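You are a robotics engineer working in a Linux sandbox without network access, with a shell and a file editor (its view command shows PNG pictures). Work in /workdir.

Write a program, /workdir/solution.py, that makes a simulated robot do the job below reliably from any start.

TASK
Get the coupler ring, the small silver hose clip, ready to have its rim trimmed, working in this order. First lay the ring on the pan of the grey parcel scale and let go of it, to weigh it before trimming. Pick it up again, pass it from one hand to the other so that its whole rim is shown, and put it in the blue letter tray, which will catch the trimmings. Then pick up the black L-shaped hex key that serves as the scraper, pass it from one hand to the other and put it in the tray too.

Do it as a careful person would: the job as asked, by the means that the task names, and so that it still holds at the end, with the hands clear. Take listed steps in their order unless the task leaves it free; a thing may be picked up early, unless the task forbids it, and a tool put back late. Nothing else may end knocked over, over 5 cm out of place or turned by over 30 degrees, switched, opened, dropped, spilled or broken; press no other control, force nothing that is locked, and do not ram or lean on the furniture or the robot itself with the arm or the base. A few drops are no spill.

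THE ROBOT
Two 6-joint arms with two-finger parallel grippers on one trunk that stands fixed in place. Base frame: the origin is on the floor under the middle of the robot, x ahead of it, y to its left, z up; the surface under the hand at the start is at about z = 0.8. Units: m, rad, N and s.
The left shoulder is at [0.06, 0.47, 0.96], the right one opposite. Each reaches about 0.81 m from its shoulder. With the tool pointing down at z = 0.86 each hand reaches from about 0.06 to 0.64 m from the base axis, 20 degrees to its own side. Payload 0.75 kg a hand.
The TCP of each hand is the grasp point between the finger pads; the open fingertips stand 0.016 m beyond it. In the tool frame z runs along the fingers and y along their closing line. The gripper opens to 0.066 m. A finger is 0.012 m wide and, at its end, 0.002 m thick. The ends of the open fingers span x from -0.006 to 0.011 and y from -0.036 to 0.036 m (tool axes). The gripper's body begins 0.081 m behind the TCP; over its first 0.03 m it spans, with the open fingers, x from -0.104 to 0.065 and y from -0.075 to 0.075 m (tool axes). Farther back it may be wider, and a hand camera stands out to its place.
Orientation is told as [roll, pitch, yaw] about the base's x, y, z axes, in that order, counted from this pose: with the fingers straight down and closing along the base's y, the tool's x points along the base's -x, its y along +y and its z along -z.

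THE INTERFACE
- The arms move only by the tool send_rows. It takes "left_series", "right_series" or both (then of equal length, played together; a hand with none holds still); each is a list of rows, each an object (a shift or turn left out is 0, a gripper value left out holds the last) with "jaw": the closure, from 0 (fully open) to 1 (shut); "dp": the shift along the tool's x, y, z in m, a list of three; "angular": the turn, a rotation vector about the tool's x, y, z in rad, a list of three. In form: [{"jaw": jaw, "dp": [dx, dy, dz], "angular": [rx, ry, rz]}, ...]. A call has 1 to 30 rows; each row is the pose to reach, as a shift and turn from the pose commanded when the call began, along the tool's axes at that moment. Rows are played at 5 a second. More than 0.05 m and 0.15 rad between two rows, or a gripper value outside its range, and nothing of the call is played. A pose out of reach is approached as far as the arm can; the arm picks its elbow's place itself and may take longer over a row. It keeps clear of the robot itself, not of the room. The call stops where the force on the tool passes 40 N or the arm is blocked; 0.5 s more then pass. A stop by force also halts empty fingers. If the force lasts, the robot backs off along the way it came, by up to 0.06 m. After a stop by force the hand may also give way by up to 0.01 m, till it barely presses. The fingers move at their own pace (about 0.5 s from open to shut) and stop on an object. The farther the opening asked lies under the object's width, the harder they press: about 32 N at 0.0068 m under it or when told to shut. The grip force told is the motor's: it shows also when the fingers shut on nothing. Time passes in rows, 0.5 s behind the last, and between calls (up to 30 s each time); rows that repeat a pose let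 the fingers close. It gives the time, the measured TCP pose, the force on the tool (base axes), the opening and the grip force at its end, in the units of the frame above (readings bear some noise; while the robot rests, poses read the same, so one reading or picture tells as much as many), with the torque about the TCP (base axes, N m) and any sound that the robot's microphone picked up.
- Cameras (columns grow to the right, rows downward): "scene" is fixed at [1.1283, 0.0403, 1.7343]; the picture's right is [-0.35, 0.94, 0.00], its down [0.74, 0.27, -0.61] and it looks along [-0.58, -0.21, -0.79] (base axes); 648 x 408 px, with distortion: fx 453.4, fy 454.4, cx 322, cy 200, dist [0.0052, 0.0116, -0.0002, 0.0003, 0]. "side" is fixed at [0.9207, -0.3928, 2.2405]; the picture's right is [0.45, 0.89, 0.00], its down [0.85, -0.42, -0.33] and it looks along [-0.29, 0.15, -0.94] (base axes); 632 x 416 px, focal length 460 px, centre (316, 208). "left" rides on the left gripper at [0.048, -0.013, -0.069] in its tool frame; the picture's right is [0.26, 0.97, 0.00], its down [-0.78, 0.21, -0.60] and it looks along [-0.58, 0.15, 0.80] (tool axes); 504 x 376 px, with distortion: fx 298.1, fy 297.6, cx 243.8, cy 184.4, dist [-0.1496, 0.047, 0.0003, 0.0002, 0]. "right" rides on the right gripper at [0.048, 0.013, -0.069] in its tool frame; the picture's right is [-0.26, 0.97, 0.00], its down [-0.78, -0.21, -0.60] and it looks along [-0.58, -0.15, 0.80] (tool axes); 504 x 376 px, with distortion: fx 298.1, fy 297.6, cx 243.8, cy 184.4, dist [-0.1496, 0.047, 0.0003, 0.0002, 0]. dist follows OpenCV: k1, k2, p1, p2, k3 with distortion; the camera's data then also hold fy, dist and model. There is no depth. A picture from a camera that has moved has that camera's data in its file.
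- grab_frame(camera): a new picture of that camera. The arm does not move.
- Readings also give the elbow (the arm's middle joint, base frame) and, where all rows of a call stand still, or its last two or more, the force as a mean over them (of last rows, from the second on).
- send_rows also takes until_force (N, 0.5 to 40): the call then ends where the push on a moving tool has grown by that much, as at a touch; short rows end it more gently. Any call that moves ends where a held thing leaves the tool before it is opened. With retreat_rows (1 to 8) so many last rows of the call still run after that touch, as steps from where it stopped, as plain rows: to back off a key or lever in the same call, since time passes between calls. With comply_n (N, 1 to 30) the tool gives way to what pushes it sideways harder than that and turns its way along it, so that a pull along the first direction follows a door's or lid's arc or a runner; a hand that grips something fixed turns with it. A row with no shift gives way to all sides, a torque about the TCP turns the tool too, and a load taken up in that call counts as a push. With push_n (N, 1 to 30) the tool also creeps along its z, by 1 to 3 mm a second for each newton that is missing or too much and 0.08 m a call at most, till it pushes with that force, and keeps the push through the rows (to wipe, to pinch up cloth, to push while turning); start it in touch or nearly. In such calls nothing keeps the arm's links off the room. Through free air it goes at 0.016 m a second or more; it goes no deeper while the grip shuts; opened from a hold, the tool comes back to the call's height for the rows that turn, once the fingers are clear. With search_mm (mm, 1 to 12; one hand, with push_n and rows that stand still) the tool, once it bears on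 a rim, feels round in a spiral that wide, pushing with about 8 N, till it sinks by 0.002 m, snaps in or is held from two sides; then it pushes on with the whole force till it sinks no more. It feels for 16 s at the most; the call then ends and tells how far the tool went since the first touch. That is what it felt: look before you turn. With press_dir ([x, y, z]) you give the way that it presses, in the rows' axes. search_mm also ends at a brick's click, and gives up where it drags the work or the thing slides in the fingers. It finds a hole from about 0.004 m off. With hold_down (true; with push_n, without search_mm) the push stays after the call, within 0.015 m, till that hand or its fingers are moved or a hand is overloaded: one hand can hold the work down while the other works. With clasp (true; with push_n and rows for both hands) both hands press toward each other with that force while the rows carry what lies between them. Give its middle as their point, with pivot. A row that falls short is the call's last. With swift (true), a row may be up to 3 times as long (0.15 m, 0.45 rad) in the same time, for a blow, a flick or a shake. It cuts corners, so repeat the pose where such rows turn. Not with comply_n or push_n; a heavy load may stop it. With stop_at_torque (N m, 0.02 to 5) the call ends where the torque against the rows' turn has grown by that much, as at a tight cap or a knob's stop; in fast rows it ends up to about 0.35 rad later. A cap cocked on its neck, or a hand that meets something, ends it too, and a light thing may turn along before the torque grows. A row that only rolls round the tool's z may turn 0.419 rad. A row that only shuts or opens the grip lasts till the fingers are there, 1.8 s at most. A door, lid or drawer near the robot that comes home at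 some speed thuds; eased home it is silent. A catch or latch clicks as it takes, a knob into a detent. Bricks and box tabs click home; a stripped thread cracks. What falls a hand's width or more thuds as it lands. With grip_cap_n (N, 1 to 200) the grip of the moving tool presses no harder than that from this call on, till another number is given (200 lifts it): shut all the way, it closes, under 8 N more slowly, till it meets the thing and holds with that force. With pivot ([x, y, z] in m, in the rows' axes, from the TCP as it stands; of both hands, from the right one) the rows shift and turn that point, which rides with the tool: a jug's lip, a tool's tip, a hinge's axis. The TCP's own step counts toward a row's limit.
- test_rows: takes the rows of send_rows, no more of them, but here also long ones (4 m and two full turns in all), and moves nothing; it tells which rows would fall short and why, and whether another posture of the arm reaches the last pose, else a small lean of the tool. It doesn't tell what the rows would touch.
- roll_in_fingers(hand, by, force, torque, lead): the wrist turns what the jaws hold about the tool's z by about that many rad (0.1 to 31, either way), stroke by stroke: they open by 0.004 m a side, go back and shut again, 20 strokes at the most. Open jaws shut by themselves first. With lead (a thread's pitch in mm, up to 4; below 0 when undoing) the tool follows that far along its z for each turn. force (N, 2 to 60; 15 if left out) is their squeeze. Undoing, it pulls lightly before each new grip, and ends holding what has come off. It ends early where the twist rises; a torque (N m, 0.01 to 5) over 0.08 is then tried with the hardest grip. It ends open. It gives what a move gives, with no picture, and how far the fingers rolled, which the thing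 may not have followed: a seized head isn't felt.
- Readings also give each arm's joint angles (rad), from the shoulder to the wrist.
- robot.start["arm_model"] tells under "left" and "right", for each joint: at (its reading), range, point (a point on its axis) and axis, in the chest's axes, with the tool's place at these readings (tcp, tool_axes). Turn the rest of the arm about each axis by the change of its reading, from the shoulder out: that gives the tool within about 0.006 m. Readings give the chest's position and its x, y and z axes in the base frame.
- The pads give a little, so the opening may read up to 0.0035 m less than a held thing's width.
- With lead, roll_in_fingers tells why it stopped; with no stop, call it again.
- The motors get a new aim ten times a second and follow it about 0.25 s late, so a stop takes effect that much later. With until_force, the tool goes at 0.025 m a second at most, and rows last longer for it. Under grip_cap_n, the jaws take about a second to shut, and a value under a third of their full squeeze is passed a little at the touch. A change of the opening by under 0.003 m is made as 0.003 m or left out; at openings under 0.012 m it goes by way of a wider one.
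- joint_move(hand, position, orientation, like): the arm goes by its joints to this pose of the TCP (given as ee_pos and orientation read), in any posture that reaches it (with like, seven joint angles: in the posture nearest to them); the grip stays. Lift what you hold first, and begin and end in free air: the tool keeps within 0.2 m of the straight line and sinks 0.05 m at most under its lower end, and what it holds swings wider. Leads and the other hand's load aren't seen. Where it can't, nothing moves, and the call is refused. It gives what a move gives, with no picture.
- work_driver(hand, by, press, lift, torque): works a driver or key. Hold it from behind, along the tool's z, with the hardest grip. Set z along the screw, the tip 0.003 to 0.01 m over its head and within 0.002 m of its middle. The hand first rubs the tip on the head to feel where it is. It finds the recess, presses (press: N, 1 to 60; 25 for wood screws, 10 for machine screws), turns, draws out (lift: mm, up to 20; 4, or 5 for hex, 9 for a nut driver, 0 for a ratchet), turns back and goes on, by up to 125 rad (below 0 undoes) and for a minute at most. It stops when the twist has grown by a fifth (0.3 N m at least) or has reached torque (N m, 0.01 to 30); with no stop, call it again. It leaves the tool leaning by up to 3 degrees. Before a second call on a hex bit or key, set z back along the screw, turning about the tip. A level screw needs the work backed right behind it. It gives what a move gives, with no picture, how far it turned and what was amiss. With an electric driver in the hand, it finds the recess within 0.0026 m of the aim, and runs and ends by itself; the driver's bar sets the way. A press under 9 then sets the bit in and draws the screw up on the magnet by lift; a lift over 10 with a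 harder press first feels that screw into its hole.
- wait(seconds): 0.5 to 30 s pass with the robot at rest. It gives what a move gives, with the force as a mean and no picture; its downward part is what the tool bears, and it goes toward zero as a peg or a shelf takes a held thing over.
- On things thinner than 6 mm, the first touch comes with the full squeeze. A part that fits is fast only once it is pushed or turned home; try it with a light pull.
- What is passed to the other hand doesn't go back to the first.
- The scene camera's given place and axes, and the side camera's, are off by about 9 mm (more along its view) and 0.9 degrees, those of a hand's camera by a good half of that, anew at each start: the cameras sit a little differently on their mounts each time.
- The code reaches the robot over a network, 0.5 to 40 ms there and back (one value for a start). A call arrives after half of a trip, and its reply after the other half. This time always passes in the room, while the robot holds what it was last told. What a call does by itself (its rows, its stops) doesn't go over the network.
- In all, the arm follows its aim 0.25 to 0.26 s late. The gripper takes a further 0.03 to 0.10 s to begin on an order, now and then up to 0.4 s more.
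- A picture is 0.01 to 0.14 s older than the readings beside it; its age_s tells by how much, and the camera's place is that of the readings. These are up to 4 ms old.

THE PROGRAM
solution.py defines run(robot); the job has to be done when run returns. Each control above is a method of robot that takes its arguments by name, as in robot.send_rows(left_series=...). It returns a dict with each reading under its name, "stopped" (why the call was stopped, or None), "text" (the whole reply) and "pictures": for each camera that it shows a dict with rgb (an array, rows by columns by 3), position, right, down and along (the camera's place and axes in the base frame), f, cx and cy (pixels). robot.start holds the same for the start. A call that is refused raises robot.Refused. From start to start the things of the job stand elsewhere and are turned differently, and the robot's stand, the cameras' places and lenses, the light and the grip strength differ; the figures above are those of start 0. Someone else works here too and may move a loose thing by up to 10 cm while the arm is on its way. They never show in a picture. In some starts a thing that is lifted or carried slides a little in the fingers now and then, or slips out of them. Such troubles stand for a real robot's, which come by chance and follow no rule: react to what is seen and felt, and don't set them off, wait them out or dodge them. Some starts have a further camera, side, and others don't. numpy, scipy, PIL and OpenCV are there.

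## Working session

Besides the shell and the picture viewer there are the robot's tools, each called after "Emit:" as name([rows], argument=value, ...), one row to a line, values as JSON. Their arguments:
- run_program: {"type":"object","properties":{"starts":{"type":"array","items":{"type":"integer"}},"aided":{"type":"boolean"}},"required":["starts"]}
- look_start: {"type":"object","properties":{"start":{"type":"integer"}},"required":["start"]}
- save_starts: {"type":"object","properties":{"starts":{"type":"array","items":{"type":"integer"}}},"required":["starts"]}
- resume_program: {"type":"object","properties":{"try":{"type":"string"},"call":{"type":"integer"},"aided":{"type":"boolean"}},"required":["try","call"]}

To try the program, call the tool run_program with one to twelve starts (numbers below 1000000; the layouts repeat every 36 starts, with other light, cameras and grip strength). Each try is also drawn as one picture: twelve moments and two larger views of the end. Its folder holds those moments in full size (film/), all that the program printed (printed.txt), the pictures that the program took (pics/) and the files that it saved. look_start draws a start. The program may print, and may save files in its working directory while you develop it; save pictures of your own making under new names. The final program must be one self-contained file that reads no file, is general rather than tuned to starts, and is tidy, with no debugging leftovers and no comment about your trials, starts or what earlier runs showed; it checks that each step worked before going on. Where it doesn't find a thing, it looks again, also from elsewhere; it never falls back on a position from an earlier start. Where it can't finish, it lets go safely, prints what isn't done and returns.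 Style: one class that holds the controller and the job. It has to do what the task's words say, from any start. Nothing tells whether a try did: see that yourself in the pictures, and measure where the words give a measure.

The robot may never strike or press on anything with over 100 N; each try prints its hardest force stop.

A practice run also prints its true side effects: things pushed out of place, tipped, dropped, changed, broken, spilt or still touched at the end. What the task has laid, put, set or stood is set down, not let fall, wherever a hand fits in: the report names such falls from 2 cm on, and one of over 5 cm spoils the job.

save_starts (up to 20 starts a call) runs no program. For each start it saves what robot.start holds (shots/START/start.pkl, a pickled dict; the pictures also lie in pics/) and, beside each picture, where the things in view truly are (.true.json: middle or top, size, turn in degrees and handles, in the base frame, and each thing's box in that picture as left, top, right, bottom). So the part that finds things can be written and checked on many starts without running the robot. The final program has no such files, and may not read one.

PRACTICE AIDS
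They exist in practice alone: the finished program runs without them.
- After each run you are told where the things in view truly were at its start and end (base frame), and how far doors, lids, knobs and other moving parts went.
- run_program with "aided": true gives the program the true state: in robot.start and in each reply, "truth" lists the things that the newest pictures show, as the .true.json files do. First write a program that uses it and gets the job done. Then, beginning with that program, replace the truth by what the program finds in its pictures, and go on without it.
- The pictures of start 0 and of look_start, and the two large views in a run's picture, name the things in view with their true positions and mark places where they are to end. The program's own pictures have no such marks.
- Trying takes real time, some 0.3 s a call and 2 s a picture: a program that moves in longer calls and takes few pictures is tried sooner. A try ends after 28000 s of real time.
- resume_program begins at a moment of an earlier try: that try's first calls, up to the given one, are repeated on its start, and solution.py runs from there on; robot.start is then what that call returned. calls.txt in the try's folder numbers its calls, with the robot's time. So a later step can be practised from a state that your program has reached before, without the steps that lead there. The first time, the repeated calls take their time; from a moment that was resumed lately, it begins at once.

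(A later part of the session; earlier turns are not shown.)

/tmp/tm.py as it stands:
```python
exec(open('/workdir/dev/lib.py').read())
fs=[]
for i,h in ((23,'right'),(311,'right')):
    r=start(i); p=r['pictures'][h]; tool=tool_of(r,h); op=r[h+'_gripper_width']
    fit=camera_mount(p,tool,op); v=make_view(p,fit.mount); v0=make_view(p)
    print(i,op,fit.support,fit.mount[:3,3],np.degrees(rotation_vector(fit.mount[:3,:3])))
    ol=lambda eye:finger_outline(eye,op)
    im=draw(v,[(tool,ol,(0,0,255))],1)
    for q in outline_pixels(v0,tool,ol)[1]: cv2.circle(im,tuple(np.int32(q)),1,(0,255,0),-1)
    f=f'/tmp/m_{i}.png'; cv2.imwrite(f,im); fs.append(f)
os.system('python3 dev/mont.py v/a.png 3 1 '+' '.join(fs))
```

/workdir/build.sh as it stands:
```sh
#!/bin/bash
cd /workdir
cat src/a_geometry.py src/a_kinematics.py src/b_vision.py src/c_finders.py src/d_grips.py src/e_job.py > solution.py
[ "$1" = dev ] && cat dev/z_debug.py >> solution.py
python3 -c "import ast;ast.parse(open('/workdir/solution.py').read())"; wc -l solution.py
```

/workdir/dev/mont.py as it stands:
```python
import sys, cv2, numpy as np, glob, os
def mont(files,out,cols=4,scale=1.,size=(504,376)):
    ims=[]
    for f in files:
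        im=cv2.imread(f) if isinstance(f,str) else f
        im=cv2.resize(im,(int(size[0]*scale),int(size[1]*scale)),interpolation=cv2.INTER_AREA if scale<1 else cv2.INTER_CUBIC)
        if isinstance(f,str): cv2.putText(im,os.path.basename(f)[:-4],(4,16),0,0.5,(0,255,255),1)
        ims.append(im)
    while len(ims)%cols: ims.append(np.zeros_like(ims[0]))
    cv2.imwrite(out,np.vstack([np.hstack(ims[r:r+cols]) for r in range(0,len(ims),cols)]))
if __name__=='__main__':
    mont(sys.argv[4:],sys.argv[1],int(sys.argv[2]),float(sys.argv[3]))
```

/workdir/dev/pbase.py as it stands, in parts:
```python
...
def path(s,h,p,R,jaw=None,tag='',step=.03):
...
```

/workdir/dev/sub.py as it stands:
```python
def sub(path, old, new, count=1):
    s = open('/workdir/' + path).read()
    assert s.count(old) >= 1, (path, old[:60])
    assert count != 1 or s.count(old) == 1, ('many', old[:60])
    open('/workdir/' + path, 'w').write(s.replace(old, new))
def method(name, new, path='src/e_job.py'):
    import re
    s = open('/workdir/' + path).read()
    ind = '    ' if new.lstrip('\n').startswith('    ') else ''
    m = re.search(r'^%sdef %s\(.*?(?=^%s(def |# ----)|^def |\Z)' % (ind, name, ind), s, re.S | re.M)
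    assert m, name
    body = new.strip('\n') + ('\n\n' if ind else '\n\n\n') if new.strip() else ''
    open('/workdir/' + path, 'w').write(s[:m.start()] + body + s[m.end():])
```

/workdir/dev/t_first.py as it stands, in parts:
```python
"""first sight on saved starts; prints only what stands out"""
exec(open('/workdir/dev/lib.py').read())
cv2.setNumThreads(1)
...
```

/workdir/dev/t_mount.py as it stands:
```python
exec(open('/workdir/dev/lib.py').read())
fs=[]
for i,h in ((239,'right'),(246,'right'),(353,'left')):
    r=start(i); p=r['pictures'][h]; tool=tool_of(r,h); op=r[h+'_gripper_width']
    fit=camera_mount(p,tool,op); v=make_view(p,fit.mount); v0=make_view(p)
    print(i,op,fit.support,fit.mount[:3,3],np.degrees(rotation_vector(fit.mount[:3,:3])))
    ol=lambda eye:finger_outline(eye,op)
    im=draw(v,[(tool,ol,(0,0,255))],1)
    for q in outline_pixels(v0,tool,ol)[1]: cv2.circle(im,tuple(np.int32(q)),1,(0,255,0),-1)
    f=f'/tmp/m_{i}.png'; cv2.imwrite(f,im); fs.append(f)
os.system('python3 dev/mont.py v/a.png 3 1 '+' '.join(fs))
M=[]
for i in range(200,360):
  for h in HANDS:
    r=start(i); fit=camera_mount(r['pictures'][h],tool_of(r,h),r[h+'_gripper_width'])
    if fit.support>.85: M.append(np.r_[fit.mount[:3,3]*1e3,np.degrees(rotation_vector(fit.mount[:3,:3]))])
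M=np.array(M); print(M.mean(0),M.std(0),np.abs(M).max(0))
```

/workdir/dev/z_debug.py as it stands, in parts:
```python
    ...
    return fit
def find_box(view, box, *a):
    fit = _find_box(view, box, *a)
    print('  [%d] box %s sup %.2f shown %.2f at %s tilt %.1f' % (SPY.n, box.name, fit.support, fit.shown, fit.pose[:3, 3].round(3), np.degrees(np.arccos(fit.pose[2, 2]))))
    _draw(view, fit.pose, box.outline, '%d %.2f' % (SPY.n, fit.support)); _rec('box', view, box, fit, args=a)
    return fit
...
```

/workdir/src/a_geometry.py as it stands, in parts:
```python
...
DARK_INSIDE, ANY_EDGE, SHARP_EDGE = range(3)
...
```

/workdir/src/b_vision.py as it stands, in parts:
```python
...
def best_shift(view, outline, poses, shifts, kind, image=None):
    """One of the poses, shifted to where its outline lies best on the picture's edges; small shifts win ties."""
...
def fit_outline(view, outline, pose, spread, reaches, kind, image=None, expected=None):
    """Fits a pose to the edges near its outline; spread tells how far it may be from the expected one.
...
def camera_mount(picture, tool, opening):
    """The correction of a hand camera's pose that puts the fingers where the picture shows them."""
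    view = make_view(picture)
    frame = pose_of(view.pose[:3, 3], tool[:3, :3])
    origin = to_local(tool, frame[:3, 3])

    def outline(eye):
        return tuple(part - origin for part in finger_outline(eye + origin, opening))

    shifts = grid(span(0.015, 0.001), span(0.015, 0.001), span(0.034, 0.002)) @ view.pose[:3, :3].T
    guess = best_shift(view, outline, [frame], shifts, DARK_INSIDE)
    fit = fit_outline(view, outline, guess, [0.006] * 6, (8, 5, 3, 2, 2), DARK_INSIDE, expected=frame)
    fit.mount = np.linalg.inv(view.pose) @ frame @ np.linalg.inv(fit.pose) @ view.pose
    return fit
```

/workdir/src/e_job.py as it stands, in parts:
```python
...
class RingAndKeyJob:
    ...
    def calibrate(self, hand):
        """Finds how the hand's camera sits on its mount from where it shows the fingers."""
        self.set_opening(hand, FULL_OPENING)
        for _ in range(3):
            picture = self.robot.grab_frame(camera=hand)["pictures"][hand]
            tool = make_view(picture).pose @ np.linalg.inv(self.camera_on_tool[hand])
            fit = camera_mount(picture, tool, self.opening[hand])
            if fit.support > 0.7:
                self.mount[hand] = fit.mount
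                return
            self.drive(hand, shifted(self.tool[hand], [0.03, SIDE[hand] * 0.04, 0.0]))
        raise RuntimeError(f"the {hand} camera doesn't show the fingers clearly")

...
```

View /workdir/v/a.png

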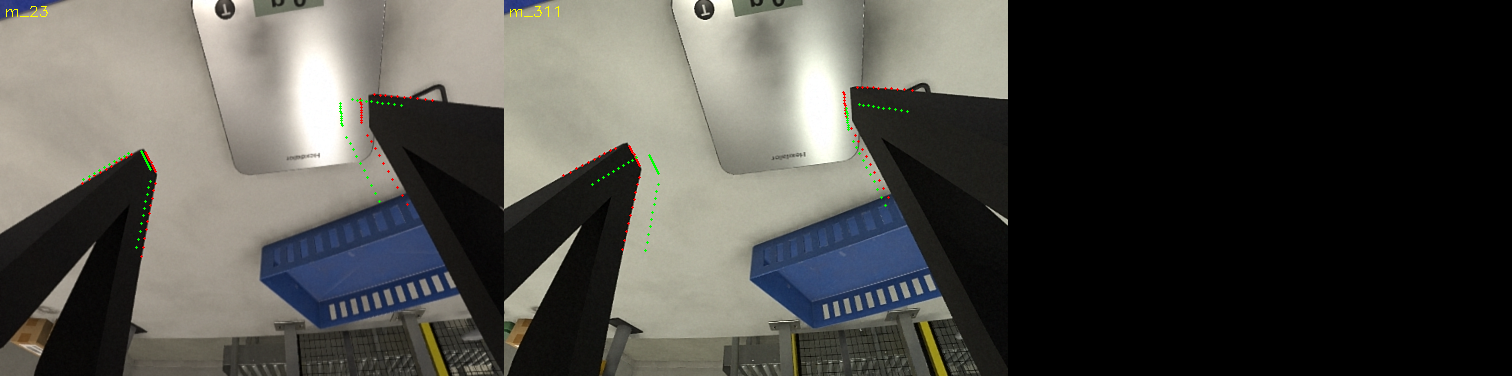

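```bash
cd /workdir && cat > /tmp/edit5.py <<'EOF'
import sys; sys.path.insert(0,'/workdir/dev')
from sub import sub, method
sub('src/b_vision.py','''    guess = best_shift(view, outline, [frame], shifts, DARK_INSIDE)
    fit = fit_outline(view, outline, guess, [0.006] * 6, (8, 5, 3, 2, 2), DARK_INSIDE, expected=frame)
''','''    dark = np.minimum(view.light, 0.6 * np.percentile(view.light, 75))
    guess = best_shift(view, outline, [frame], shifts, DARK_INSIDE, dark)
    guess = fit_outline(view, outline, guess, [0.006] * 6, (8, 5, 3), DARK_INSIDE, dark, frame).pose
    fit = fit_outline(view, outline, guess, [0.006] * 6, (2, 2), DARK_INSIDE, expected=frame)
''')
sub('src/e_job.py','''            if fit.support > 0.7:
                self.mount''','''            if fit.support > 0.8:
                self.mount''')
EOF
python3 /tmp/edit5.py; export OMP_NUM_THREADS=1 OPENBLAS_NUM_THREADS=1; python3 dev/t_first.py m; sed -i 's/^def find_box(view, box, \*a):/def find_box(view, box, *a):/' dev/z_debug.py; cat dev/mock.py | head -60
```

```text
7 L 7 l0.89 r0.78
33 L33 l0.81 r0.92
353 L29 l0.76 r0.93
left [0.7593 0.8996 0.9296 0.9492 0.9593]
right [0.7826 0.9062 0.9305 0.9489 0.9545]
"""Crude kinematic stand-in with drawn pictures: catches crashes and logic faults. usage: mock.py layout [slip call numbers]"""
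import sys; sys.path.insert(0,'/workdir/dev')
from lib import *
import runpy
cv2.setNumThreads(1)
class Mock:
    class Refused(Exception): pass
    def __init__(s,i,slips):
        s.start=start(i); T=truths(i); s.slips=slips; s.n=0; s.grasps=0; s.rng=np.random.default_rng(i)
        s.tool={h:tool_of(s.start,h) for h in HANDS}; s.aim=dict(s.tool); s.w={h:.066 for h in HANDS}; s.hold={h:None for h in HANDS}
        s.cam={h:np.linalg.inv(s.tool[h])@make_view(s.start['pictures'][h]).pose for h in HANDS}
        t=T['hose clip']; k=T['hex key']
        s.P=dict(ring=pose_of([*t['centre'][:2],.806],turn(z=np.radians(t['yaw']-90)))@pose_of([-.0035,0,0]),key=pose_of([*k['centre'][:2],.8025],turn(z=np.radians(k['yaw'])))@pose_of([-.0475,-.0155,0]))
        t=T['parcel scale']; s.scale=pose_of(t['centre'][:2]+[.8],turn(z=np.radians(t['yaw']+90)))
        t=T['rack letter tray']; s.tray=pose_of(t['top'][:2]+[.8],turn(z=np.radians(t['yaw']+90))); s.events=[]
    def floor(s,p): return .8+.018*(beyond(s.scale,SCALE_SIZE[:2]/2,p)<0)+.004*(beyond(s.tray,TRAY_SIZE[:2]/2,p)<0)
    def reply(s,text='clock:',stopped=None):
        r=dict(stopped=stopped,text=text,clock=s.n,pictures={}); s.n+=1
        for h in HANDS:
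            r[h+'_ee_pos']=s.tool[h][:3,3].tolist(); r[h+'_orientation']=Rotation.from_matrix(s.tool[h][:3,:3]@FINGERS_DOWN).as_euler('xyz').tolist()
            r[h+'_gripper_width']=s.w[h]; r[h+'_wrist_force']=[0,0,0]
        return r
    def drop(s,h,jitter=0):
        name=s.hold[h][0]; s.hold[h]=None
        if s.hold[OTHER[h]] and s.hold[OTHER[h]][0]==name: s.events.append(name+' passed'); return
        mid=to_base(s.P[name],[.05*(name=='key'),0,0]); P=shifted(levelled(s.P[name],mid),np.r_[s.rng.normal(0,1,2)*jitter,0]); mid=to_base(P,[.05*(name=='key'),0,0])
        s.P[name]=shifted(P,(s.floor(mid)+(.0025 if name=='key' else .006)-P[2,3])*UP); s.events.append('%s %s by %s on %.3f'%(name,'fell' if jitter else 'laid',h,s.floor(mid)))
        if jitter and name=='ring' and os.environ.get('EDGE'): s.P[name]=shifted(s.P[name]@pose_of(rotation=turn(x=np.pi/2)),.015*UP)
    def go(s,h,aim):
        R=s.P['ring']; t=to_base(s.tool[h],[PAD_MIDDLE,0,TIP_Z])
        if abs(R[2,2])<.1 and not any(s.hold.values()) and t[2]<R[2,3]+.02 and (np.abs(to_local(R,t))<[.03,.03,.012]).all():
            s.P['ring']=shifted(R@pose_of(rotation=turn(x=np.pi/2)),-.015*UP-.025*R[:3,2]*np.sign(to_local(R,t)[2])); s.events.append('tipped')
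        s.aim[h]=aim; j=joints_for(h,aim); j0=joints_for(h,s.tool[h]); P=pose_for(h,np.clip(j0,j-JOINT_LAG[0],j-JOINT_LAG[1]))
        tips=to_base(P,finger_points(s.w[h])[:4]); P=shifted(P,max(0,(s.floor(tips)-tips[:,2]).max())*UP); s.tool[h]=P
        if s.hold[h]: s.P[s.hold[h][0]]=P@s.hold[h][1]
    def joint_move(s,hand,position,orientation): s.go(hand,pose_of(position,Rotation.from_euler('xyz',orientation).as_matrix()@FINGERS_DOWN)); return s.reply()
    def wait(s,seconds): return s.reply()
    def send_rows(s,**kw):
        (k,rows),=kw.items(); h=k.split('_')[0]; a=last=s.aim[h]
        for r in rows:
            P=a@pose_of(r['dp'],turn(*r['angular'])); assert distance(P,last)<.0501 and angle_between(P,last)<.1501; last=P; s.go(h,P)
            if s.hold[h] and s.grasps in s.slips and s.tool[h][2,3]>.9:
                s.slips.remove(s.grasps); s.drop(h,.03); s.w[h]=0; return s.reply('left the tool clock:','left the tool')
        if 'jaw' in r:
            w=(1-r['jaw'])*.066
            if w==0:
                for name,P in s.P.items():
                    pts=to_local(s.tool[h],to_base(P,key_axis(.001) if name=='key' else [[0,0,0]]))
                    if ((np.abs(pts-[.0035,0,.006])<[.007,s.w[h]/2-(.02 if name=='ring' else 0),.0106]).all(1)).any():
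                        w=.0044 if name=='key' else .04; s.hold[h]=(name,np.linalg.inv(s.tool[h])@P); s.grasps+=1
            elif s.hold[h]: s.drop(h)
            s.w[h]=w
        return s.reply()
    def grab_frame(s,camera):
        p=dict(s.start['pictures'][camera]); s.n+=1
        if camera in HANDS:
            C=s.tool[camera]@s.cam[camera]; p.update(position=C[:3,3],right=C[:3,0],down=C[:3,1],along=C[:3,2])
        v=make_view(p); im=np.full((v.rgb.shape[0]*2,v.rgb.shape[1]*2,3),180,np.uint8)
        def poly(pts,c):
            if (to_local(v.pose,pts)[:,2]>.01).all(): cv2.fillConvexPoly(im,cv2.convexHull(np.int32(np.clip(project(v,pts)*2+.5,-3e3,3e3)*16)),c,cv2.LINE_AA,4)
```

```bash
cd /workdir && sed -e "s/((239,'right'),(246,'right'),(353,'left'))/((7,'right'),(33,'left'),(353,'left'))/" -e '/^M=\[\]/,$d' dev/t_mount.py > /tmp/tm.py; python3 /tmp/tm.py
```

```text
7 0.066 0.7826442530006312 [-0.0009 -0.0026 -0.0009] [ 0.0255 -0.0052 -0.2587]
33 0.066 0.8099760393270241 [-0.0013 -0.0018 -0.0057] [-0.0302  0.0055  0.216 ]
353 0.0659 0.7593182868159014 [ 0.0005 -0.0014 -0.0118] [-0.0289  0.0459  0.1346]
```

View /workdir/v/a.png

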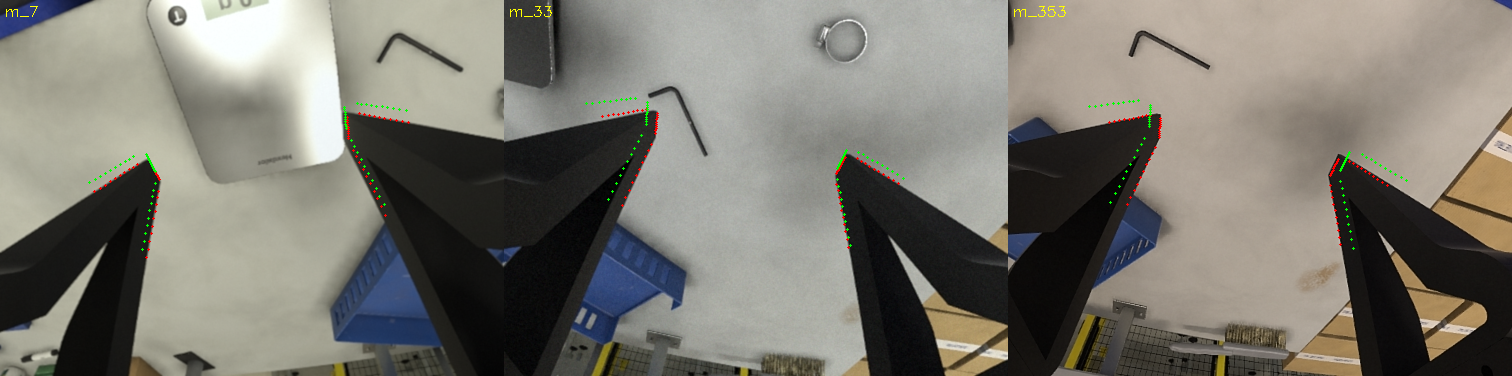

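```bash
cd /workdir && cat > /tmp/edit6.py <<'EOF'
import sys; sys.path.insert(0,'/workdir/dev')
from sub import sub, method
sub('src/b_vision.py','''    dark = np.minimum(view.light, 0.6 * np.percentile(view.light, 75))
    guess = best_shift(view, outline, [frame], shifts, DARK_INSIDE, dark)
    guess = fit_outline(view, outline, guess, [0.006] * 6, (8, 5, 3), DARK_INSIDE, dark, frame).pose
''','''    silhouettes = np.clip(view.light / np.percentile(view.light, 75), 0.35, 0.65) * 100
    guess = best_shift(view, outline, [frame], shifts, DARK_INSIDE, silhouettes)
    guess = fit_outline(view, outline, guess, [0.006] * 6, (8, 5, 3), DARK_INSIDE, silhouettes, frame).pose
''')
EOF
python3 /tmp/edit6.py; export OMP_NUM_THREADS=1 OPENBLAS_NUM_THREADS=1; python3 dev/t_first.py m; ./build.sh dev && python3 dev/names.py && python3 dev/mock.py 3 | tail -5; python3 dev/mock.py 23 | tail -5
```

```text
35 L35 l0.92 r0.78
left [0.8796 0.8996 0.9295 0.9492 0.9592]
right [0.7792 0.9062 0.9305 0.9489 0.9545]
1704 solution.py
undefined set()
no such attr set() unused methods set()
unused set()
long lines 12
3 calls 185 ['ring laid by left on 0.818', 'ring passed', 'ring laid by right on 0.804', 'key passed', 'key laid by right on 0.804']
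23 calls 212 ['ring laid by right on 0.818', 'ring passed', 'ring laid by left on 0.804', 'key laid by left on 0.818', 'key passed', 'key laid by left on 0.804']
```

```bash
cd /workdir && sed -e "s/((239,'right'),(246,'right'),(353,'left'))/((35,'right'),)/" -e '/^M=\[\]/,$d' dev/t_mount.py > /tmp/tm.py; python3 /tmp/tm.py; python3 dev/mont.py v/a.png 1 2 /tmp/m_35.png
```

```text
35 0.0659 0.779206074745598 [0.002  0.0048 0.0136] [-0.0492  0.0761  0.158 ]
```

View /workdir/v/a.png

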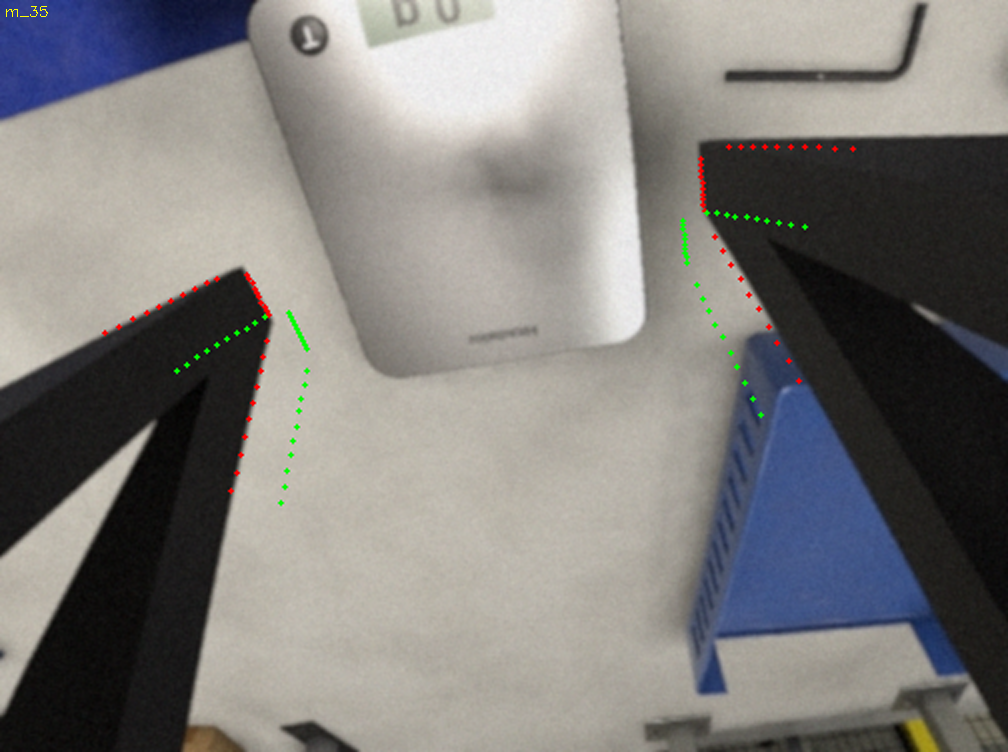

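```bash
cd /workdir && cat > /tmp/edit7.py <<'EOF'
import sys; sys.path.insert(0,'/workdir/dev')
from sub import sub, method
sub('src/b_vision.py','''    guess = fit_outline(view, outline, guess, [0.006] * 6, (8, 5, 3), DARK_INSIDE, silhouettes, frame).pose
    fit = fit_outline(view, outline, guess, [0.006] * 6, (2, 2), DARK_INSIDE, expected=frame)
''','''    spread = [0.012] * 3 + [0.006] * 3
    guess = fit_outline(view, outline, guess, spread, (8, 5, 5, 3), DARK_INSIDE, silhouettes, frame).pose
    fit = fit_outline(view, outline, guess, spread, (3, 2, 2), DARK_INSIDE, expected=frame)
''')
EOF
python3 /tmp/edit7.py; export OMP_NUM_THREADS=1 OPENBLAS_NUM_THREADS=1; python3 dev/t_first.py m; ./build.sh dev && python3 dev/names.py && python3 dev/mock.py 3 | tail -5; cat summ.py | head -40
```

```text
left [0.8815 0.9012 0.9297 0.9492 0.959 ]
right [0.8941 0.9072 0.9308 0.9492 0.9544]
1705 solution.py
undefined set()
no such attr set() unused methods set()
unused set()
long lines 12
3 calls 185 ['ring laid by left on 0.818', 'ring passed', 'ring laid by right on 0.804', 'key passed', 'key laid by right on 0.804']
import pickle, json, numpy as np, glob, os
for i in range(36):
    s=pickle.load(open(f'shots/{i}/start.pkl','rb'))
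    T={}
    for f in glob.glob(f'shots/{i}/pics/*.true.json'):
        for t in json.load(open(f))['things']: T[t['name']]=t
    def g(n):
        t=T.get(n)
        if not t: return 'None'
        return f"{t.get('centre',t.get('top'))} {t.get('size')} {t.get('yaw')}"
    print(i,'clip',g('hose clip'),'| key',g('hex key'),'| pan',g('parcel scale pan'),'| tray',g('rack letter tray'), list(s['pictures']), [n for n in T if n not in ('hose clip','hex key','parcel scale pan','rack letter tray','parcel scale','parcel scale tare button')])
for i in range(36):
    s=pickle.load(open(f'shots/{i}/start.pkl','rb'))
    print(i,s['left_ee_pos'],s['right_ee_pos'],s['chest position'],s['chest axes'][0],s['pictures']['scene']['position'],s['pictures']['scene']['f'],s['pictures']['scene']['rgb'].shape,s['pictures']['left']['f'],s['pictures']['left']['rgb'].shape, s['arm_model']['left']['point'][1])
```

Emit:
run_program(starts=[246,239,204,235,276,337,294,262,327,221,252,318], aided=true)

```text
start 246: the program ran to its end; ended at 310 s after 190 calls; force stops 2, the hardest at 40 N; side effects: none; picture: runs/027_start246/film.png
truly, at the start (base frame, m): hose clip middle [0.415, -0.07, 0.806], turned -104.0 degrees; parcel scale pan top [0.343, -0.266, 0.818], turned -90.0 degrees; rack letter tray top [0.695, -0.16, 0.804], turned -163.0 degrees; hex key middle [0.279, -0.089, 0.802], turned -115.0 degrees; parcel scale middle [0.325, -0.266, 0.809], turned -90.0 degrees; parcel scale tare button middle [0.239, -0.321, 0.819], slid to -0.0 (shut 0.0, open 0.002)
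truly, at the end (base frame, m): hose clip middle [0.613, -0.141, 0.809], turned 138.0 degrees; parcel scale pan top [0.343, -0.266, 0.818], turned -90.0 degrees; rack letter tray top [0.696, -0.159, 0.804], turned -163.0 degrees; hex key middle [0.699, -0.278, 0.806], turned 16.0 degrees; parcel scale tare button middle [0.239, -0.321, 0.819], slid to -0.0 (shut 0.0, open 0.002); parcel scale middle [0.325, -0.266, 0.809], turned -90.0 degrees
truly, parts that move: parcel scale tare button slides from 0 (shut) to 2 (open) mm: -0 at the start, -0 to -0 on the way, -0 at the end; station stop button slides from 0 (shut) to 4 (open) mm: -0 at the start, -0 to -0 on the way, -0 at the end; station emergency stop slides from 0 (shut) to 7 (open) mm: 0 at the start, 0 to 0 on the way, 0 at the end; station start button slides from 0 (shut) to 4 (open) mm: -0 at the start, -0 to -0 on the way, -0 at the end; direction switch turns from 0 (shut) to 90 (open) degrees: 0 at the start, 0 to 0 on the way, 0 at the end; main switch turns from 0 (shut) to 90 (open) degrees: 90 at the start, 90 to 90 on the way, 90 at the end

start 239: the program ran to its end; ended at 364 s after 227 calls; force stops 0; side effects: none; picture: runs/027_start239/film.png
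truly, at the start (base frame, m): hose clip middle [0.296, 0.239, 0.806], turned 132.0 degrees; parcel scale pan top [0.393, -0.012, 0.818], turned -90.0 degrees; rack letter tray top [0.712, 0.11, 0.804], turned -158.0 degrees; hex key middle [0.447, 0.151, 0.802], turned -157.0 degrees; parcel scale tare button middle [0.289, -0.067, 0.819], slid to -0.0 (shut 0.0, open 0.002); parcel scale middle [0.375, -0.012, 0.809], turned -90.0 degrees
truly, at the end (base frame, m): hose clip middle [0.618, 0.165, 0.809], turned -109.0 degrees; parcel scale pan top [0.393, -0.012, 0.818], turned -90.0 degrees; rack letter tray top [0.714, 0.109, 0.804], turned -158.0 degrees; hex key middle [0.631, 0.182, 0.806], turned 12.0 degrees; parcel scale tare button middle [0.289, -0.067, 0.819], slid to -0.0 (shut 0.0, open 0.002)
truly, parts that move: parcel scale tare button slides from 0 (shut) to 2 (open) mm: -0 at the start, -0 to -0 on the way, -0 at the end; direction switch turns from 0 (shut) to 90 (open) degrees: 0 at the start, 0 to 0 on the way, 0 at the end; main switch turns from 0 (shut) to 90 (open) degrees: 90 at the start, 90 to 90 on the way, 90 at the end; station start button slides from 0 (shut) to 4 (open) mm: -0 at the start, -0 to -0 on the way, -0 at the end
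30 Trouble in weighing the ring: the right hand shut to 0.0000 m, so not on the ring

start 204: the program ran to its end; ended at 370 s after 237 calls; force stops 0; side effects: none; picture: runs/027_start204/film.png
truly, at the start (base frame, m): hose clip middle [0.23, 0.15, 0.806], turned 172.0 degrees; parcel scale pan top [0.343, -0.068, 0.818], turned -90.0 degrees; rack letter tray top [0.665, 0.168, 0.804], turned 116.0 degrees; hex key middle [0.367, 0.089, 0.802], turned 159.0 degrees; parcel scale middle [0.325, -0.068, 0.809], turned -90.0 degrees; parcel scale tare button middle [0.239, -0.123, 0.819], slid to -0.0 (shut 0.0, open 0.002)
truly, at the end (base frame, m): hose clip middle [0.616, 0.195, 0.809], turned 45.0 degrees; parcel scale pan top [0.343, -0.068, 0.818], turned -90.0 degrees; rack letter tray top [0.66, 0.163, 0.804], turned 116.0 degrees; hex key middle [0.546, 0.119, 0.806], turned -39.0 degrees; parcel scale tare button middle [0.239, -0.123, 0.819], slid to -0.0 (shut 0.0, open 0.002); parcel scale middle [0.325, -0.068, 0.809], turned -90.0 degrees
truly, parts that move: parcel scale tare button slides from 0 (shut) to 2 (open) mm: -0 at the start, -0 to -0 on the way, -0 at the end; direction switch turns from 0 (shut) to 90 (open) degrees: 0 at the start, 0 to 0 on the way, 0 at the end; station start button slides from 0 (shut) to 4 (open) mm: -0 at the start, -0 to -0 on the way, -0 at the end; main switch turns from 0 (shut) to 90 (open) degrees: 90 at the start, 90 to 90 on the way, 90 at the end; station stop button slides from 0 (shut) to 4 (open) mm: -0 at the start, -0 to -0 on the way, -0 at the end; station emergency stop slides from 0 (shut) to 7 (open) mm: 0 at the start, 0 to 0 on the way, 0 at the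 end
171 Trouble in passing the key and putting it in the tray: the key slipped out of the right hand

start 235: the program ran to its end; ended at 302 s after 189 calls; force stops 0; side effects: none; picture: runs/027_start235/film.png
truly, at the start (base frame, m): hose clip middle [0.243, 0.127, 0.806], turned -17.0 degrees; parcel scale pan top [0.343, -0.123, 0.818], turned -90.0 degrees; rack letter tray top [0.618, 0.13, 0.804], turned 166.0 degrees; hex key middle [0.351, 0.107, 0.802], turned 70.0 degrees; parcel scale middle [0.325, -0.123, 0.809], turned -90.0 degrees; parcel scale tare button middle [0.239, -0.178, 0.819], slid to -0.0 (shut 0.0, open 0.002); letter tray middle [0.618, 0.13, 0.832], turned 166.0 degrees
truly, at the end (base frame, m): hose clip middle [0.57, 0.118, 0.809], turned 62.0 degrees; parcel scale pan top [0.343, -0.122, 0.818], turned -90.0 degrees; rack letter tray top [0.62, 0.129, 0.804], turned 166.0 degrees; hex key middle [0.574, 0.214, 0.806], turned -81.0 degrees; parcel scale tare button middle [0.239, -0.177, 0.819], slid to -0.0 (shut 0.0, open 0.002); parcel scale middle [0.325, -0.122, 0.809], turned -90.0 degrees
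truly, parts that move: parcel scale tare button slides from 0 (shut) to 2 (open) mm: -0 at the start, -0 to -0 on the way, -0 at the end; station stop button slides from 0 (shut) to 4 (open) mm: -0 at the start, -0 to -0 on the way, -0 at the end; station start button slides from 0 (shut) to 4 (open) mm: -0 at the start, -0 to -0 on the way, -0 at the end; direction switch turns from 0 (shut) to 90 (open) degrees: 0 at the start, 0 to 0 on the way, 0 at the end; main switch turns from 0 (shut) to 90 (open) degrees: 90 at the start, 90 to 90 on the way, 90 at the end
59 Trouble in passing the ring and putting it in the tray: the ring is no longer where it was

start 276: the program ran to its end; ended at 343 s after 221 calls; force stops 0; side effects: none; picture: runs/027_start276/film.png
truly, at the start (base frame, m): hose clip middle [0.23, 0.15, 0.806], turned 172.0 degrees; parcel scale pan top [0.343, -0.068, 0.818], turned -90.0 degrees; rack letter tray top [0.665, 0.168, 0.804], turned 116.0 degrees; hex key middle [0.367, 0.089, 0.802], turned 159.0 degrees; parcel scale middle [0.325, -0.068, 0.809], turned -90.0 degrees; parcel scale tare button middle [0.239, -0.123, 0.819], slid to -0.0 (shut 0.0, open 0.002); letter tray middle [0.665, 0.168, 0.832], turned 116.0 degrees
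truly, at the end (base frame, m): hose clip middle [0.617, 0.185, 0.809], turned 110.0 degrees; parcel scale pan top [0.343, -0.069, 0.818], turned -90.0 degrees; rack letter tray top [0.664, 0.163, 0.804], turned 117.0 degrees; hex key middle [0.545, 0.114, 0.806], turned -40.0 degrees; parcel scale tare button middle [0.239, -0.124, 0.819], slid to -0.0 (shut 0.0, open 0.002); parcel scale middle [0.325, -0.069, 0.809], turned -90.0 degrees
truly, parts that move: parcel scale tare button slides from 0 (shut) to 2 (open) mm: -0 at the start, -0 to -0 on the way, -0 at the end; direction switch turns from 0 (shut) to 90 (open) degrees: 0 at the start, 0 to 0 on the way, 0 at the end; station start button slides from 0 (shut) to 4 (open) mm: -0 at the start, -0 to -0 on the way, -0 at the end; main switch turns from 0 (shut) to 90 (open) degrees: 90 at the start, 90 to 90 on the way, 90 at the end; station stop button slides from 0 (shut) to 4 (open) mm: -0 at the start, -0 to -0 on the way, -0 at the end; station emergency stop slides from 0 (shut) to 7 (open) mm: 0 at the start, 0 to 0 on the way, 0 at the end

start 337: the program ran to its end; ended at 398 s after 255 calls; force stops 0; side effects: none; picture: runs/027_start337/film.png
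truly, at the start (base frame, m): hose clip middle [0.246, 0.017, 0.806], turned 51.0 degrees; parcel scale pan top [0.372, -0.32, 0.818], turned -90.0 degrees; rack letter tray top [0.71, -0.23, 0.804], turned -123.0 degrees; hex key middle [0.235, -0.15, 0.802], turned 78.0 degrees; parcel scale middle [0.354, -0.32, 0.809], turned -90.0 degrees; parcel scale tare button middle [0.268, -0.375, 0.819], slid to -0.0 (shut 0.0, open 0.002)
truly, at the end (base frame, m): hose clip middle [0.596, -0.161, 0.809], turned 14.0 degrees; parcel scale pan top [0.372, -0.32, 0.818], turned -90.0 degrees; rack letter tray top [0.708, -0.232, 0.804], turned -123.0 degrees; hex key middle [0.601, -0.253, 0.806], turned -23.0 degrees; parcel scale tare button middle [0.268, -0.375, 0.819], slid to -0.0 (shut 0.0, open 0.002); parcel scale middle [0.354, -0.32, 0.809], turned -90.0 degrees
truly, parts that move: parcel scale tare button slides from 0 (shut) to 2 (open) mm: -0 at the start, -0 to -0 on the way, -0 at the end; station stop button slides from 0 (shut) to 4 (open) mm: -0 at the start, -0 to -0 on the way, -0 at the end; station emergency stop slides from 0 (shut) to 7 (open) mm: 0 at the start, 0 to 0 on the way, 0 at the end; station start button slides from 0 (shut) to 4 (open) mm: -0 at the start, -0 to -0 on the way, -0 at the end; direction switch turns from 0 (shut) to 90 (open) degrees: 0 at the start, 0 to 0 on the way, 0 at the end

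start 294: the program ran to its end; ended at 364 s after 224 calls; force stops 0; side effects: none; picture: runs/027_start294/film.png
truly, at the start (base frame, m): hose clip middle [0.343, 0.272, 0.806], turned 43.0 degrees; parcel scale pan top [0.343, 0.003, 0.818], turned -90.0 degrees; rack letter tray top [0.723, 0.151, 0.804], turned -47.0 degrees; hex key middle [0.37, 0.161, 0.802], turned 78.0 degrees; parcel scale tare button middle [0.239, -0.052, 0.819], slid to -0.0 (shut 0.0, open 0.002); parcel scale middle [0.325, 0.003, 0.809], turned -90.0 degrees
truly, at the end (base frame, m): hose clip middle [0.661, 0.195, 0.809], turned 2.0 degrees; parcel scale pan top [0.343, 0.003, 0.818], turned -90.0 degrees; rack letter tray top [0.725, 0.152, 0.804], turned -47.0 degrees; hex key middle [0.613, 0.119, 0.806], turned 113.0 degrees; parcel scale tare button middle [0.239, -0.052, 0.819], slid to -0.0 (shut 0.0, open 0.002)
truly, parts that move: parcel scale tare button slides from 0 (shut) to 2 (open) mm: -0 at the start, -0 to -0 on the way, -0 at the end; direction switch turns from 0 (shut) to 90 (open) degrees: 0 at the start, 0 to 0 on the way, 0 at the end; main switch turns from 0 (shut) to 90 (open) degrees: 90 at the start, 90 to 90 on the way, 90 at the end; station start button slides from 0 (shut) to 4 (open) mm: -0 at the start, -0 to -0 on the way, -0 at the end; station stop button slides from 0 (shut) to 4 (open) mm: -0 at the start, -0 to -0 on the way, -0 at the end; station emergency stop slides from 0 (shut) to 7 (open) mm: 0 at the start, 0 to 0 on the way, 0 at the end
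20 Trouble in weighing the ring: the ring is no longer where it was
149 Trouble in passing the key and putting it in the tray: the key slipped out of the right hand

start 262: the program ran to its end; ended at 405 s after 250 calls; force stops 13, the hardest at 40 N; side effects: none; picture: runs/027_start262/film.png
truly, at the start (base frame, m): hose clip middle [0.395, 0.103, 0.806], turned -30.0 degrees; parcel scale pan top [0.343, -0.286, 0.818], turned -90.0 degrees; rack letter tray top [0.689, -0.155, 0.804], turned 52.0 degrees; hex key middle [0.223, -0.059, 0.802], turned -91.0 degrees; parcel scale middle [0.325, -0.286, 0.809], turned -90.0 degrees; parcel scale tare button middle [0.239, -0.341, 0.819], slid to -0.0 (shut 0.0, open 0.002)
truly, at the end (base frame, m): hose clip middle [0.584, -0.108, 0.809], turned -113.0 degrees; parcel scale pan top [0.343, -0.286, 0.818], turned -90.0 degrees; rack letter tray top [0.691, -0.154, 0.804], turned 52.0 degrees; hex key middle [0.587, -0.174, 0.806], turned -18.0 degrees; parcel scale tare button middle [0.239, -0.341, 0.819], slid to -0.0 (shut 0.0, open 0.002); parcel scale middle [0.325, -0.286, 0.809], turned -90.0 degrees
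truly, parts that move: parcel scale tare button slides from 0 (shut) to 2 (open) mm: -0 at the start, -0 to -0 on the way, -0 at the end; direction switch turns from 0 (shut) to 90 (open) degrees: 0 at the start, 0 to 0 on the way, 0 at the end; station start button slides from 0 (shut) to 4 (open) mm: -0 at the start, -0 to -0 on the way, -0 at the end; main switch turns from 0 (shut) to 90 (open) degrees: 90 at the start, 90 to 90 on the way, 90 at the end; station stop button slides from 0 (shut) to 4 (open) mm: -0 at the start, -0 to -0 on the way, -0 at the end; station emergency stop slides from 0 (shut) to 7 (open) mm: 0 at the start, 0 to 0 on the way, 0 at the end
63 Trouble in passing the ring and putting it in the tray: the ring is no longer where it was

start 327: the program ran to its end; ended at 392 s after 221 calls; force stops 0; side effects: none; picture: runs/027_start327/film.png
truly, at the start (base frame, m): hose clip middle [0.24, 0.063, 0.806], turned 81.0 degrees; parcel scale pan top [0.383, -0.22, 0.818], turned -90.0 degrees; rack letter tray top [0.724, -0.168, 0.804], turned -173.0 degrees; hex key middle [0.297, -0.039, 0.802], turned 3.0 degrees; parcel scale tare button middle [0.279, -0.275, 0.819], slid to -0.0 (shut 0.0, open 0.002); parcel scale middle [0.365, -0.22, 0.809], turned -90.0 degrees
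truly, at the end (base frame, m): hose clip middle [0.654, -0.182, 0.809], turned 58.0 degrees; parcel scale pan top [0.383, -0.221, 0.818], turned -90.0 degrees; rack letter tray top [0.724, -0.164, 0.804], turned -173.0 degrees; hex key middle [0.689, -0.278, 0.806], turned 159.0 degrees; parcel scale tare button middle [0.279, -0.276, 0.819], slid to -0.0 (shut 0.0, open 0.002); parcel scale middle [0.365, -0.221, 0.809], turned -90.0 degrees
truly, parts that move: parcel scale tare button slides from 0 (shut) to 2 (open) mm: -0 at the start, -0 to -0 on the way, -0 at the end; station emergency stop slides from 0 (shut) to 7 (open) mm: 0 at the start, 0 to 0 on the way, 0 at the end; barcode scanner trigger turns from 0 (shut) to 12 (open) degrees: -0 at the start, -0 to -0 on the way, -0 at the end; station stop button slides from 0 (shut) to 4 (open) mm: -0 at the start, -0 to -0 on the way, -0 at the end; station start button slides from 0 (shut) to 4 (open) mm: -0 at the start, -0 to -0 on the way, -0 at the end; direction switch turns from 0 (shut) to 90 (open) degrees: 0 at the start, 0 to 0 on the way, 0 at the end; main switch turns from 0 (shut) to 90 (open) degrees: 90 at the start, 90 to 90 on the way, 90 at the end

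start 221: the program ran to its end; ended at 346 s after 201 calls; force stops 0; side effects: none; picture: runs/027_start221/film.png
truly, at the start (base frame, m): hose clip middle [0.223, 0.108, 0.806], turned -174.0 degrees; parcel scale pan top [0.343, -0.162, 0.818], turned -90.0 degrees; rack letter tray top [0.634, -0.011, 0.804], turned 168.0 degrees; hex key middle [0.334, 0.071, 0.802], turned 157.0 degrees; parcel scale middle [0.325, -0.162, 0.809], turned -90.0 degrees; parcel scale tare button middle [0.239, -0.217, 0.819], slid to -0.0 (shut 0.0, open 0.002); letter tray middle [0.634, -0.011, 0.832], turned 168.0 degrees
truly, at the end (base frame, m): hose clip middle [0.56, -0.119, 0.809], turned 14.0 degrees; parcel scale pan top [0.343, -0.162, 0.818], turned -90.0 degrees; rack letter tray top [0.64, -0.007, 0.804], turned 168.0 degrees; hex key middle [0.554, -0.076, 0.806], turned 81.0 degrees; parcel scale tare button middle [0.239, -0.217, 0.819], slid to -0.0 (shut 0.0, open 0.002); parcel scale middle [0.325, -0.162, 0.809], turned -90.0 degrees
truly, parts that move: parcel scale tare button slides from 0 (shut) to 2 (open) mm: -0 at the start, -0 to -0 on the way, -0 at the end
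32 Trouble in weighing the ring: the ring is no longer where it was

start 252: the program ran to its end; ended at 313 s after 186 calls; force stops 1, the hardest at 40 N; side effects: none; picture: runs/027_start252/film.png
truly, at the start (base frame, m): hose clip middle [0.337, 0.019, 0.806], turned -90.0 degrees; parcel scale pan top [0.353, -0.27, 0.818], turned -90.0 degrees; rack letter tray top [0.751, -0.181, 0.804], turned 48.0 degrees; hex key middle [0.303, -0.105, 0.802], turned -147.0 degrees; parcel scale middle [0.335, -0.27, 0.809], turned -90.0 degrees; parcel scale tare button middle [0.249, -0.325, 0.819], slid to -0.0 (shut 0.0, open 0.002)
truly, at the end (base frame, m): hose clip middle [0.661, -0.175, 0.808], turned -79.0 degrees; parcel scale pan top [0.353, -0.27, 0.818], turned -90.0 degrees; rack letter tray top [0.75, -0.181, 0.804], turned 48.0 degrees; hex key middle [0.676, -0.181, 0.811], turned 58.0 degrees; parcel scale tare button middle [0.249, -0.325, 0.819], slid to -0.0 (shut 0.0, open 0.002); parcel scale middle [0.335, -0.27, 0.809], turned -90.0 degrees
truly, parts that move: parcel scale tare button slides from 0 (shut) to 2 (open) mm: -0 at the start, -0 to -0 on the way, -0 at the end; station stop button slides from 0 (shut) to 4 (open) mm: -0 at the start, -0 to -0 on the way, -0 at the end; station emergency stop slides from 0 (shut) to 7 (open) mm: 0 at the start, 0 to 0 on the way, 0 at the end; station start button slides from 0 (shut) to 4 (open) mm: -0 at the start, -0 to -0 on the way, -0 at the end; direction switch turns from 0 (shut) to 90 (open) degrees: 0 at the start, 0 to 0 on the way, 0 at the end

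start 318: the program ran to its end; ended at 296 s after 179 calls; force stops 0; side effects: none; picture: runs/027_start318/film.png
truly, at the start (base frame, m): hose clip middle [0.415, -0.07, 0.806], turned -104.0 degrees; parcel scale pan top [0.343, -0.266, 0.818], turned -90.0 degrees; rack letter tray top [0.695, -0.16, 0.804], turned -163.0 degrees; hex key middle [0.279, -0.089, 0.802], turned -115.0 degrees; parcel scale middle [0.325, -0.266, 0.809], turned -90.0 degrees; parcel scale tare button middle [0.239, -0.321, 0.819], slid to -0.0 (shut 0.0, open 0.002)
truly, at the end (base frame, m): hose clip middle [0.614, -0.137, 0.809], turned 146.0 degrees; parcel scale pan top [0.343, -0.266, 0.818], turned -90.0 degrees; rack letter tray top [0.693, -0.154, 0.804], turned -163.0 degrees; hex key middle [0.686, -0.282, 0.806], turned 15.0 degrees; parcel scale tare button middle [0.239, -0.321, 0.819], slid to -0.0 (shut 0.0, open 0.002); parcel scale middle [0.325, -0.266, 0.809], turned -90.0 degrees
truly, parts that move: parcel scale tare button slides from 0 (shut) to 2 (open) mm: -0 at the start, -0 to -0 on the way, -0 at the end; station stop button slides from 0 (shut) to 4 (open) mm: -0 at the start, -0 to -0 on the way, -0 at the end; station start button slides from 0 (shut) to 4 (open) mm: -0 at the start, -0 to -0 on the way, -0 at the end; direction switch turns from 0 (shut) to 90 (open) degrees: 0 at the start, 0 to 0 on the way, 0 at the end; main switch turns from 0 (shut) to 90 (open) degrees: 90 at the start, 90 to 90 on the way, 90 at the end
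```

```bash
cd /workdir && grep -v "box tray\|box scale" runs/027_start262/dbg.txt | cut -c1-190 | sed -n 1,200p | grep -n "!!\|pick_up\|put \|touched\|place cost\|hand_over\|survey\|find" | awk '!s[$0]++' | cut -c1-170; echo; grep "!!" runs/027_start246/dbg.txt runs/027_start252/dbg.txt | cut -c1-200
```

```text
1:[7] t14 survey right tray
3:[8] t14 survey left scale
6:[11] t22 find ring
8:[13] t25 survey left scale
10:[13] t25 pick_up left ring
14:  [27] touched, off goal mm [-0.5 -0.6  1.4] tilt 30
17:[30] t59 put left ring scale
18:  place cost 12.0 tilt 44 at [ 0.299 -0.222  0.841]
20:  [44] touched, off goal mm [ 0.9 -0.2 -8.2] tilt 44
21:   !! call 46 send_rows stopped in row 4 (left hand): the force on the tool passed its limit at 40 N (the readings are from after the stop); the commanded pose is now 
22:   !! call 48 send_rows stopped in row 3 (left hand): the force on the tool passed its limit at 40 N (the readings are from after the stop); the commanded pose is now 
23:[50] t80 find ring
26:[55] t92 find ring
28:[56] t92 survey right tray
30:[56] t92 pick_up left ring
35:[65] t110 find ring
38:[71] t123 survey right tray
40:[71] t123 pick_up left ring
44:  [86] touched, off goal mm [ 1.6 -3.5  4. ] tilt 50
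46:   !! call 89 send_rows stopped in row 4 (left hand): the force on the tool passed its limit at 40 N (the readings are from after the stop); the commanded pose is now 
47:   !! call 92 send_rows stopped in row 4 (left hand): the force on the tool passed its limit at 40 N (the readings are from after the stop); the commanded pose is now 
49:   !! call 94 send_rows stopped in row 4 (left hand): the force on the tool passed its limit at 40 N (the readings are from after the stop); the commanded pose is now 
50:   !! call 96 send_rows stopped in row 3 (left hand): the force on the tool passed its limit at 40 N (the readings are from after the stop); the commanded pose is now 
51:   !! call 98 send_rows stopped in row 4 (left hand): the force on the tool passed its limit at 40 N (the readings are from after the stop); the commanded pose is now 
52:   !! call 100 send_rows stopped in row 3 (left hand): the force on the tool passed its limit at 40 N (the readings are from after the stop); the commanded pose is now
54:   !! call 103 send_rows stopped in row 2 (left hand): the force on the tool passed its limit at 40 N (the readings are from after the stop); the commanded pose is now
56:[105] t166 hand_over left ring
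63:[124] t206 put right ring tray
64:  place cost 11.6 tilt 16 at [ 0.582 -0.111  0.822]
66:  [136] touched, off goal mm [-0.7  0.8  1.1] tilt 16
67:[139] t227 find ring
70:[141] t231 find key
89:   !! call 183 send_rows stopped in row 7 (left hand): the force on the tool passed its limit at 40 N (the readings are from after the stop); the commanded pose is now
90:   !! call 185 send_rows stopped in row 5 (left hand): the force on the tool passed its limit at 40 N (the readings are from after the stop); the commanded pose is now
91:   !! call 187 send_rows stopped in row 4 (left hand): the force on the tool passed its limit at 40 N (the readings are from after the stop); the commanded pose is now
92:   !! call 189 send_rows stopped in row 4 (left hand): the force on the tool passed its limit at 40 N (the readings are from after the stop); the commanded pose is now
96:[193] t311 survey right tray
98:[193] t311 pick_up left key
102:  [208] touched, off goal mm [ 0.2 -2.7  2.3] tilt 5
104:[211] t335 hand_over left key
110:[229] t374 put right key tray
111:  place cost 3.4 tilt 16 at [ 0.604 -0.158  0.822]
112:  [239] touched, off goal mm [-0.6 -0.7  1.3] tilt 16
113:[241] t390 find key
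116:[244] t395 find ring
118:[246] t397 find key

runs/027_start246/dbg.txt:   !! call 82 send_rows stopped in row 4 (left hand): the force on the tool passed its limit at 40 N (the readings are from after the stop); the commanded pose is now the mea
runs/027_start246/dbg.txt:   !! call 86 send_rows stopped in row 2 (left hand): the force on the tool passed its limit at 40 N (the readings are from after the stop); the commanded pose is now the mea
runs/027_start252/dbg.txt:   !! call 68 send_rows stopped in row 4 (left hand): the force on the tool passed its limit at 40 N (the readings are from after the stop); the commanded pose is now the mea
```

```bash
cd /workdir && grep -v "box tray\|box scale" runs/027_start252/dbg.txt | cut -c1-170 | awk '/put .* ring tray/,0' | grep -v watch; ls runs/027_start252/ | tr '\n' ' '
```

```text
[100] t159 put right ring tray
  place cost 5.9 tilt 24 at [ 0.651 -0.178  0.823]
  [104] look_at_hold ring sup 0.64 shown 0.77 moved [ 0.3  1.  -0.1] rot [-0. -0. -0.] hturn 4
  [109] touched, off goal mm [-2.  -0.4  6. ] tilt 24
[111] t176 find ring
  [115] sight ring q 1.20 sup 0.64 shown 1.00 at [ 0.632 -0.166  0.801] off [-16.  13.  -9.]
Done: passing the ring and putting it in the tray
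[115] t182 find key
  [117] sight key q 0.75 sup 0.83 shown 1.00 at [ 0.27  -0.093  0.803] off [-20.  15.   0.]
[117] t186 survey right tray
    box now [ 0.737 -0.154]
[117] t186 pick_up left key
  [122] look_closer key sup 0.92 shown 1.00 moved [18.7 -7.8 -2.1] rot [-1. -0.  2.] hturn 2
  [127] look_closer key sup 0.93 shown 1.00 moved [ 2.3  1.9 -2. ] rot [-2. -0.  1.] hturn 1
  [130] look_closer key sup 0.93 shown 1.00 moved [ 0.8  0.2 -4.1] rot [-2. -1.  0.] hturn 0
  [137] touched, off goal mm [-0.7 -0.2  3.8] tilt 5
  [138] grasp w 0.0043 in hand [20.5 -0.  14.5]
[140] t219 hand_over left key
  [154] grasp w 0.0047 in hand [ 51.    0.3 -11. ]
[158] t260 put right key tray
  place cost 15.0 tilt 32 at [ 0.667 -0.179  0.823]
  [168] touched, off goal mm [-1.1 -1.  13.2] tilt 32
[170] t278 find key
  [174] sight key q 0.51 sup 0.56 shown 1.00 at [ 0.651 -0.197  0.804] off [-25. -16.  -2.]
Done: passing the key and putting it in the tray
[174] t286 find ring
  [176] sight ring q 0.78 sup 0.51 shown 1.00 at [ 0.652 -0.164  0.808] off [ 23. -22.   7.]
[176] t289 find key
  [178] sight key q 0.36 sup 0.74 shown 0.64 at [ 0.654 -0.16   0.808] off [ 3. 37.  4.]
  [179] sight key q 0.34 sup 0.76 shown 0.60 at [ 0.655 -0.159  0.808] off [ 4. 38.  3.]
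  [184] sight key q 0.91 sup 0.69 shown 1.00 at [ 0.662 -0.173  0.799] off [11. 25. -6.]
Done: checking the tray
calls 186 cpu 51 lag {'left': [[-1.0, 29.0, 20.0, 5.0, 5.0, -3.0], [-4.0, 11.0, 1.0, -2.0, -1.0, -6.0]], 'right': [[5.0, 39.0, 22.0, -1.0, 5.0, 13.0], [2.0, 14.0, -1.0, -
calls.txt dbg.txt film film.png log.pkl ov_004.jpg ov_007.jpg ov_008.jpg ov_011.jpg ov_013.jpg ov_016.jpg ov_018.jpg ov_020.jpg ov_030.jpg ov_033.jpg ov_047.jpg ov_049.jpg ov_054.jpg ov_056.jpg ov_058.jpg ov_073.jpg ov_076.jpg ov_080.jpg ov_082.jpg ov_087.jpg ov_092.jpg ov_095.jpg ov_104.jpg ov_115.jpg ov_117.jpg ov_122.jpg ov_127.jpg ov_130.jpg ov_146.jpg ov_149.jpg ov_151.jpg ov_153.jpg ov_174.jpg ov_176.jpg ov_178.jpg ov_179.jpg ov_184.jpg pics printed.txt solution.py views.pkl 
```

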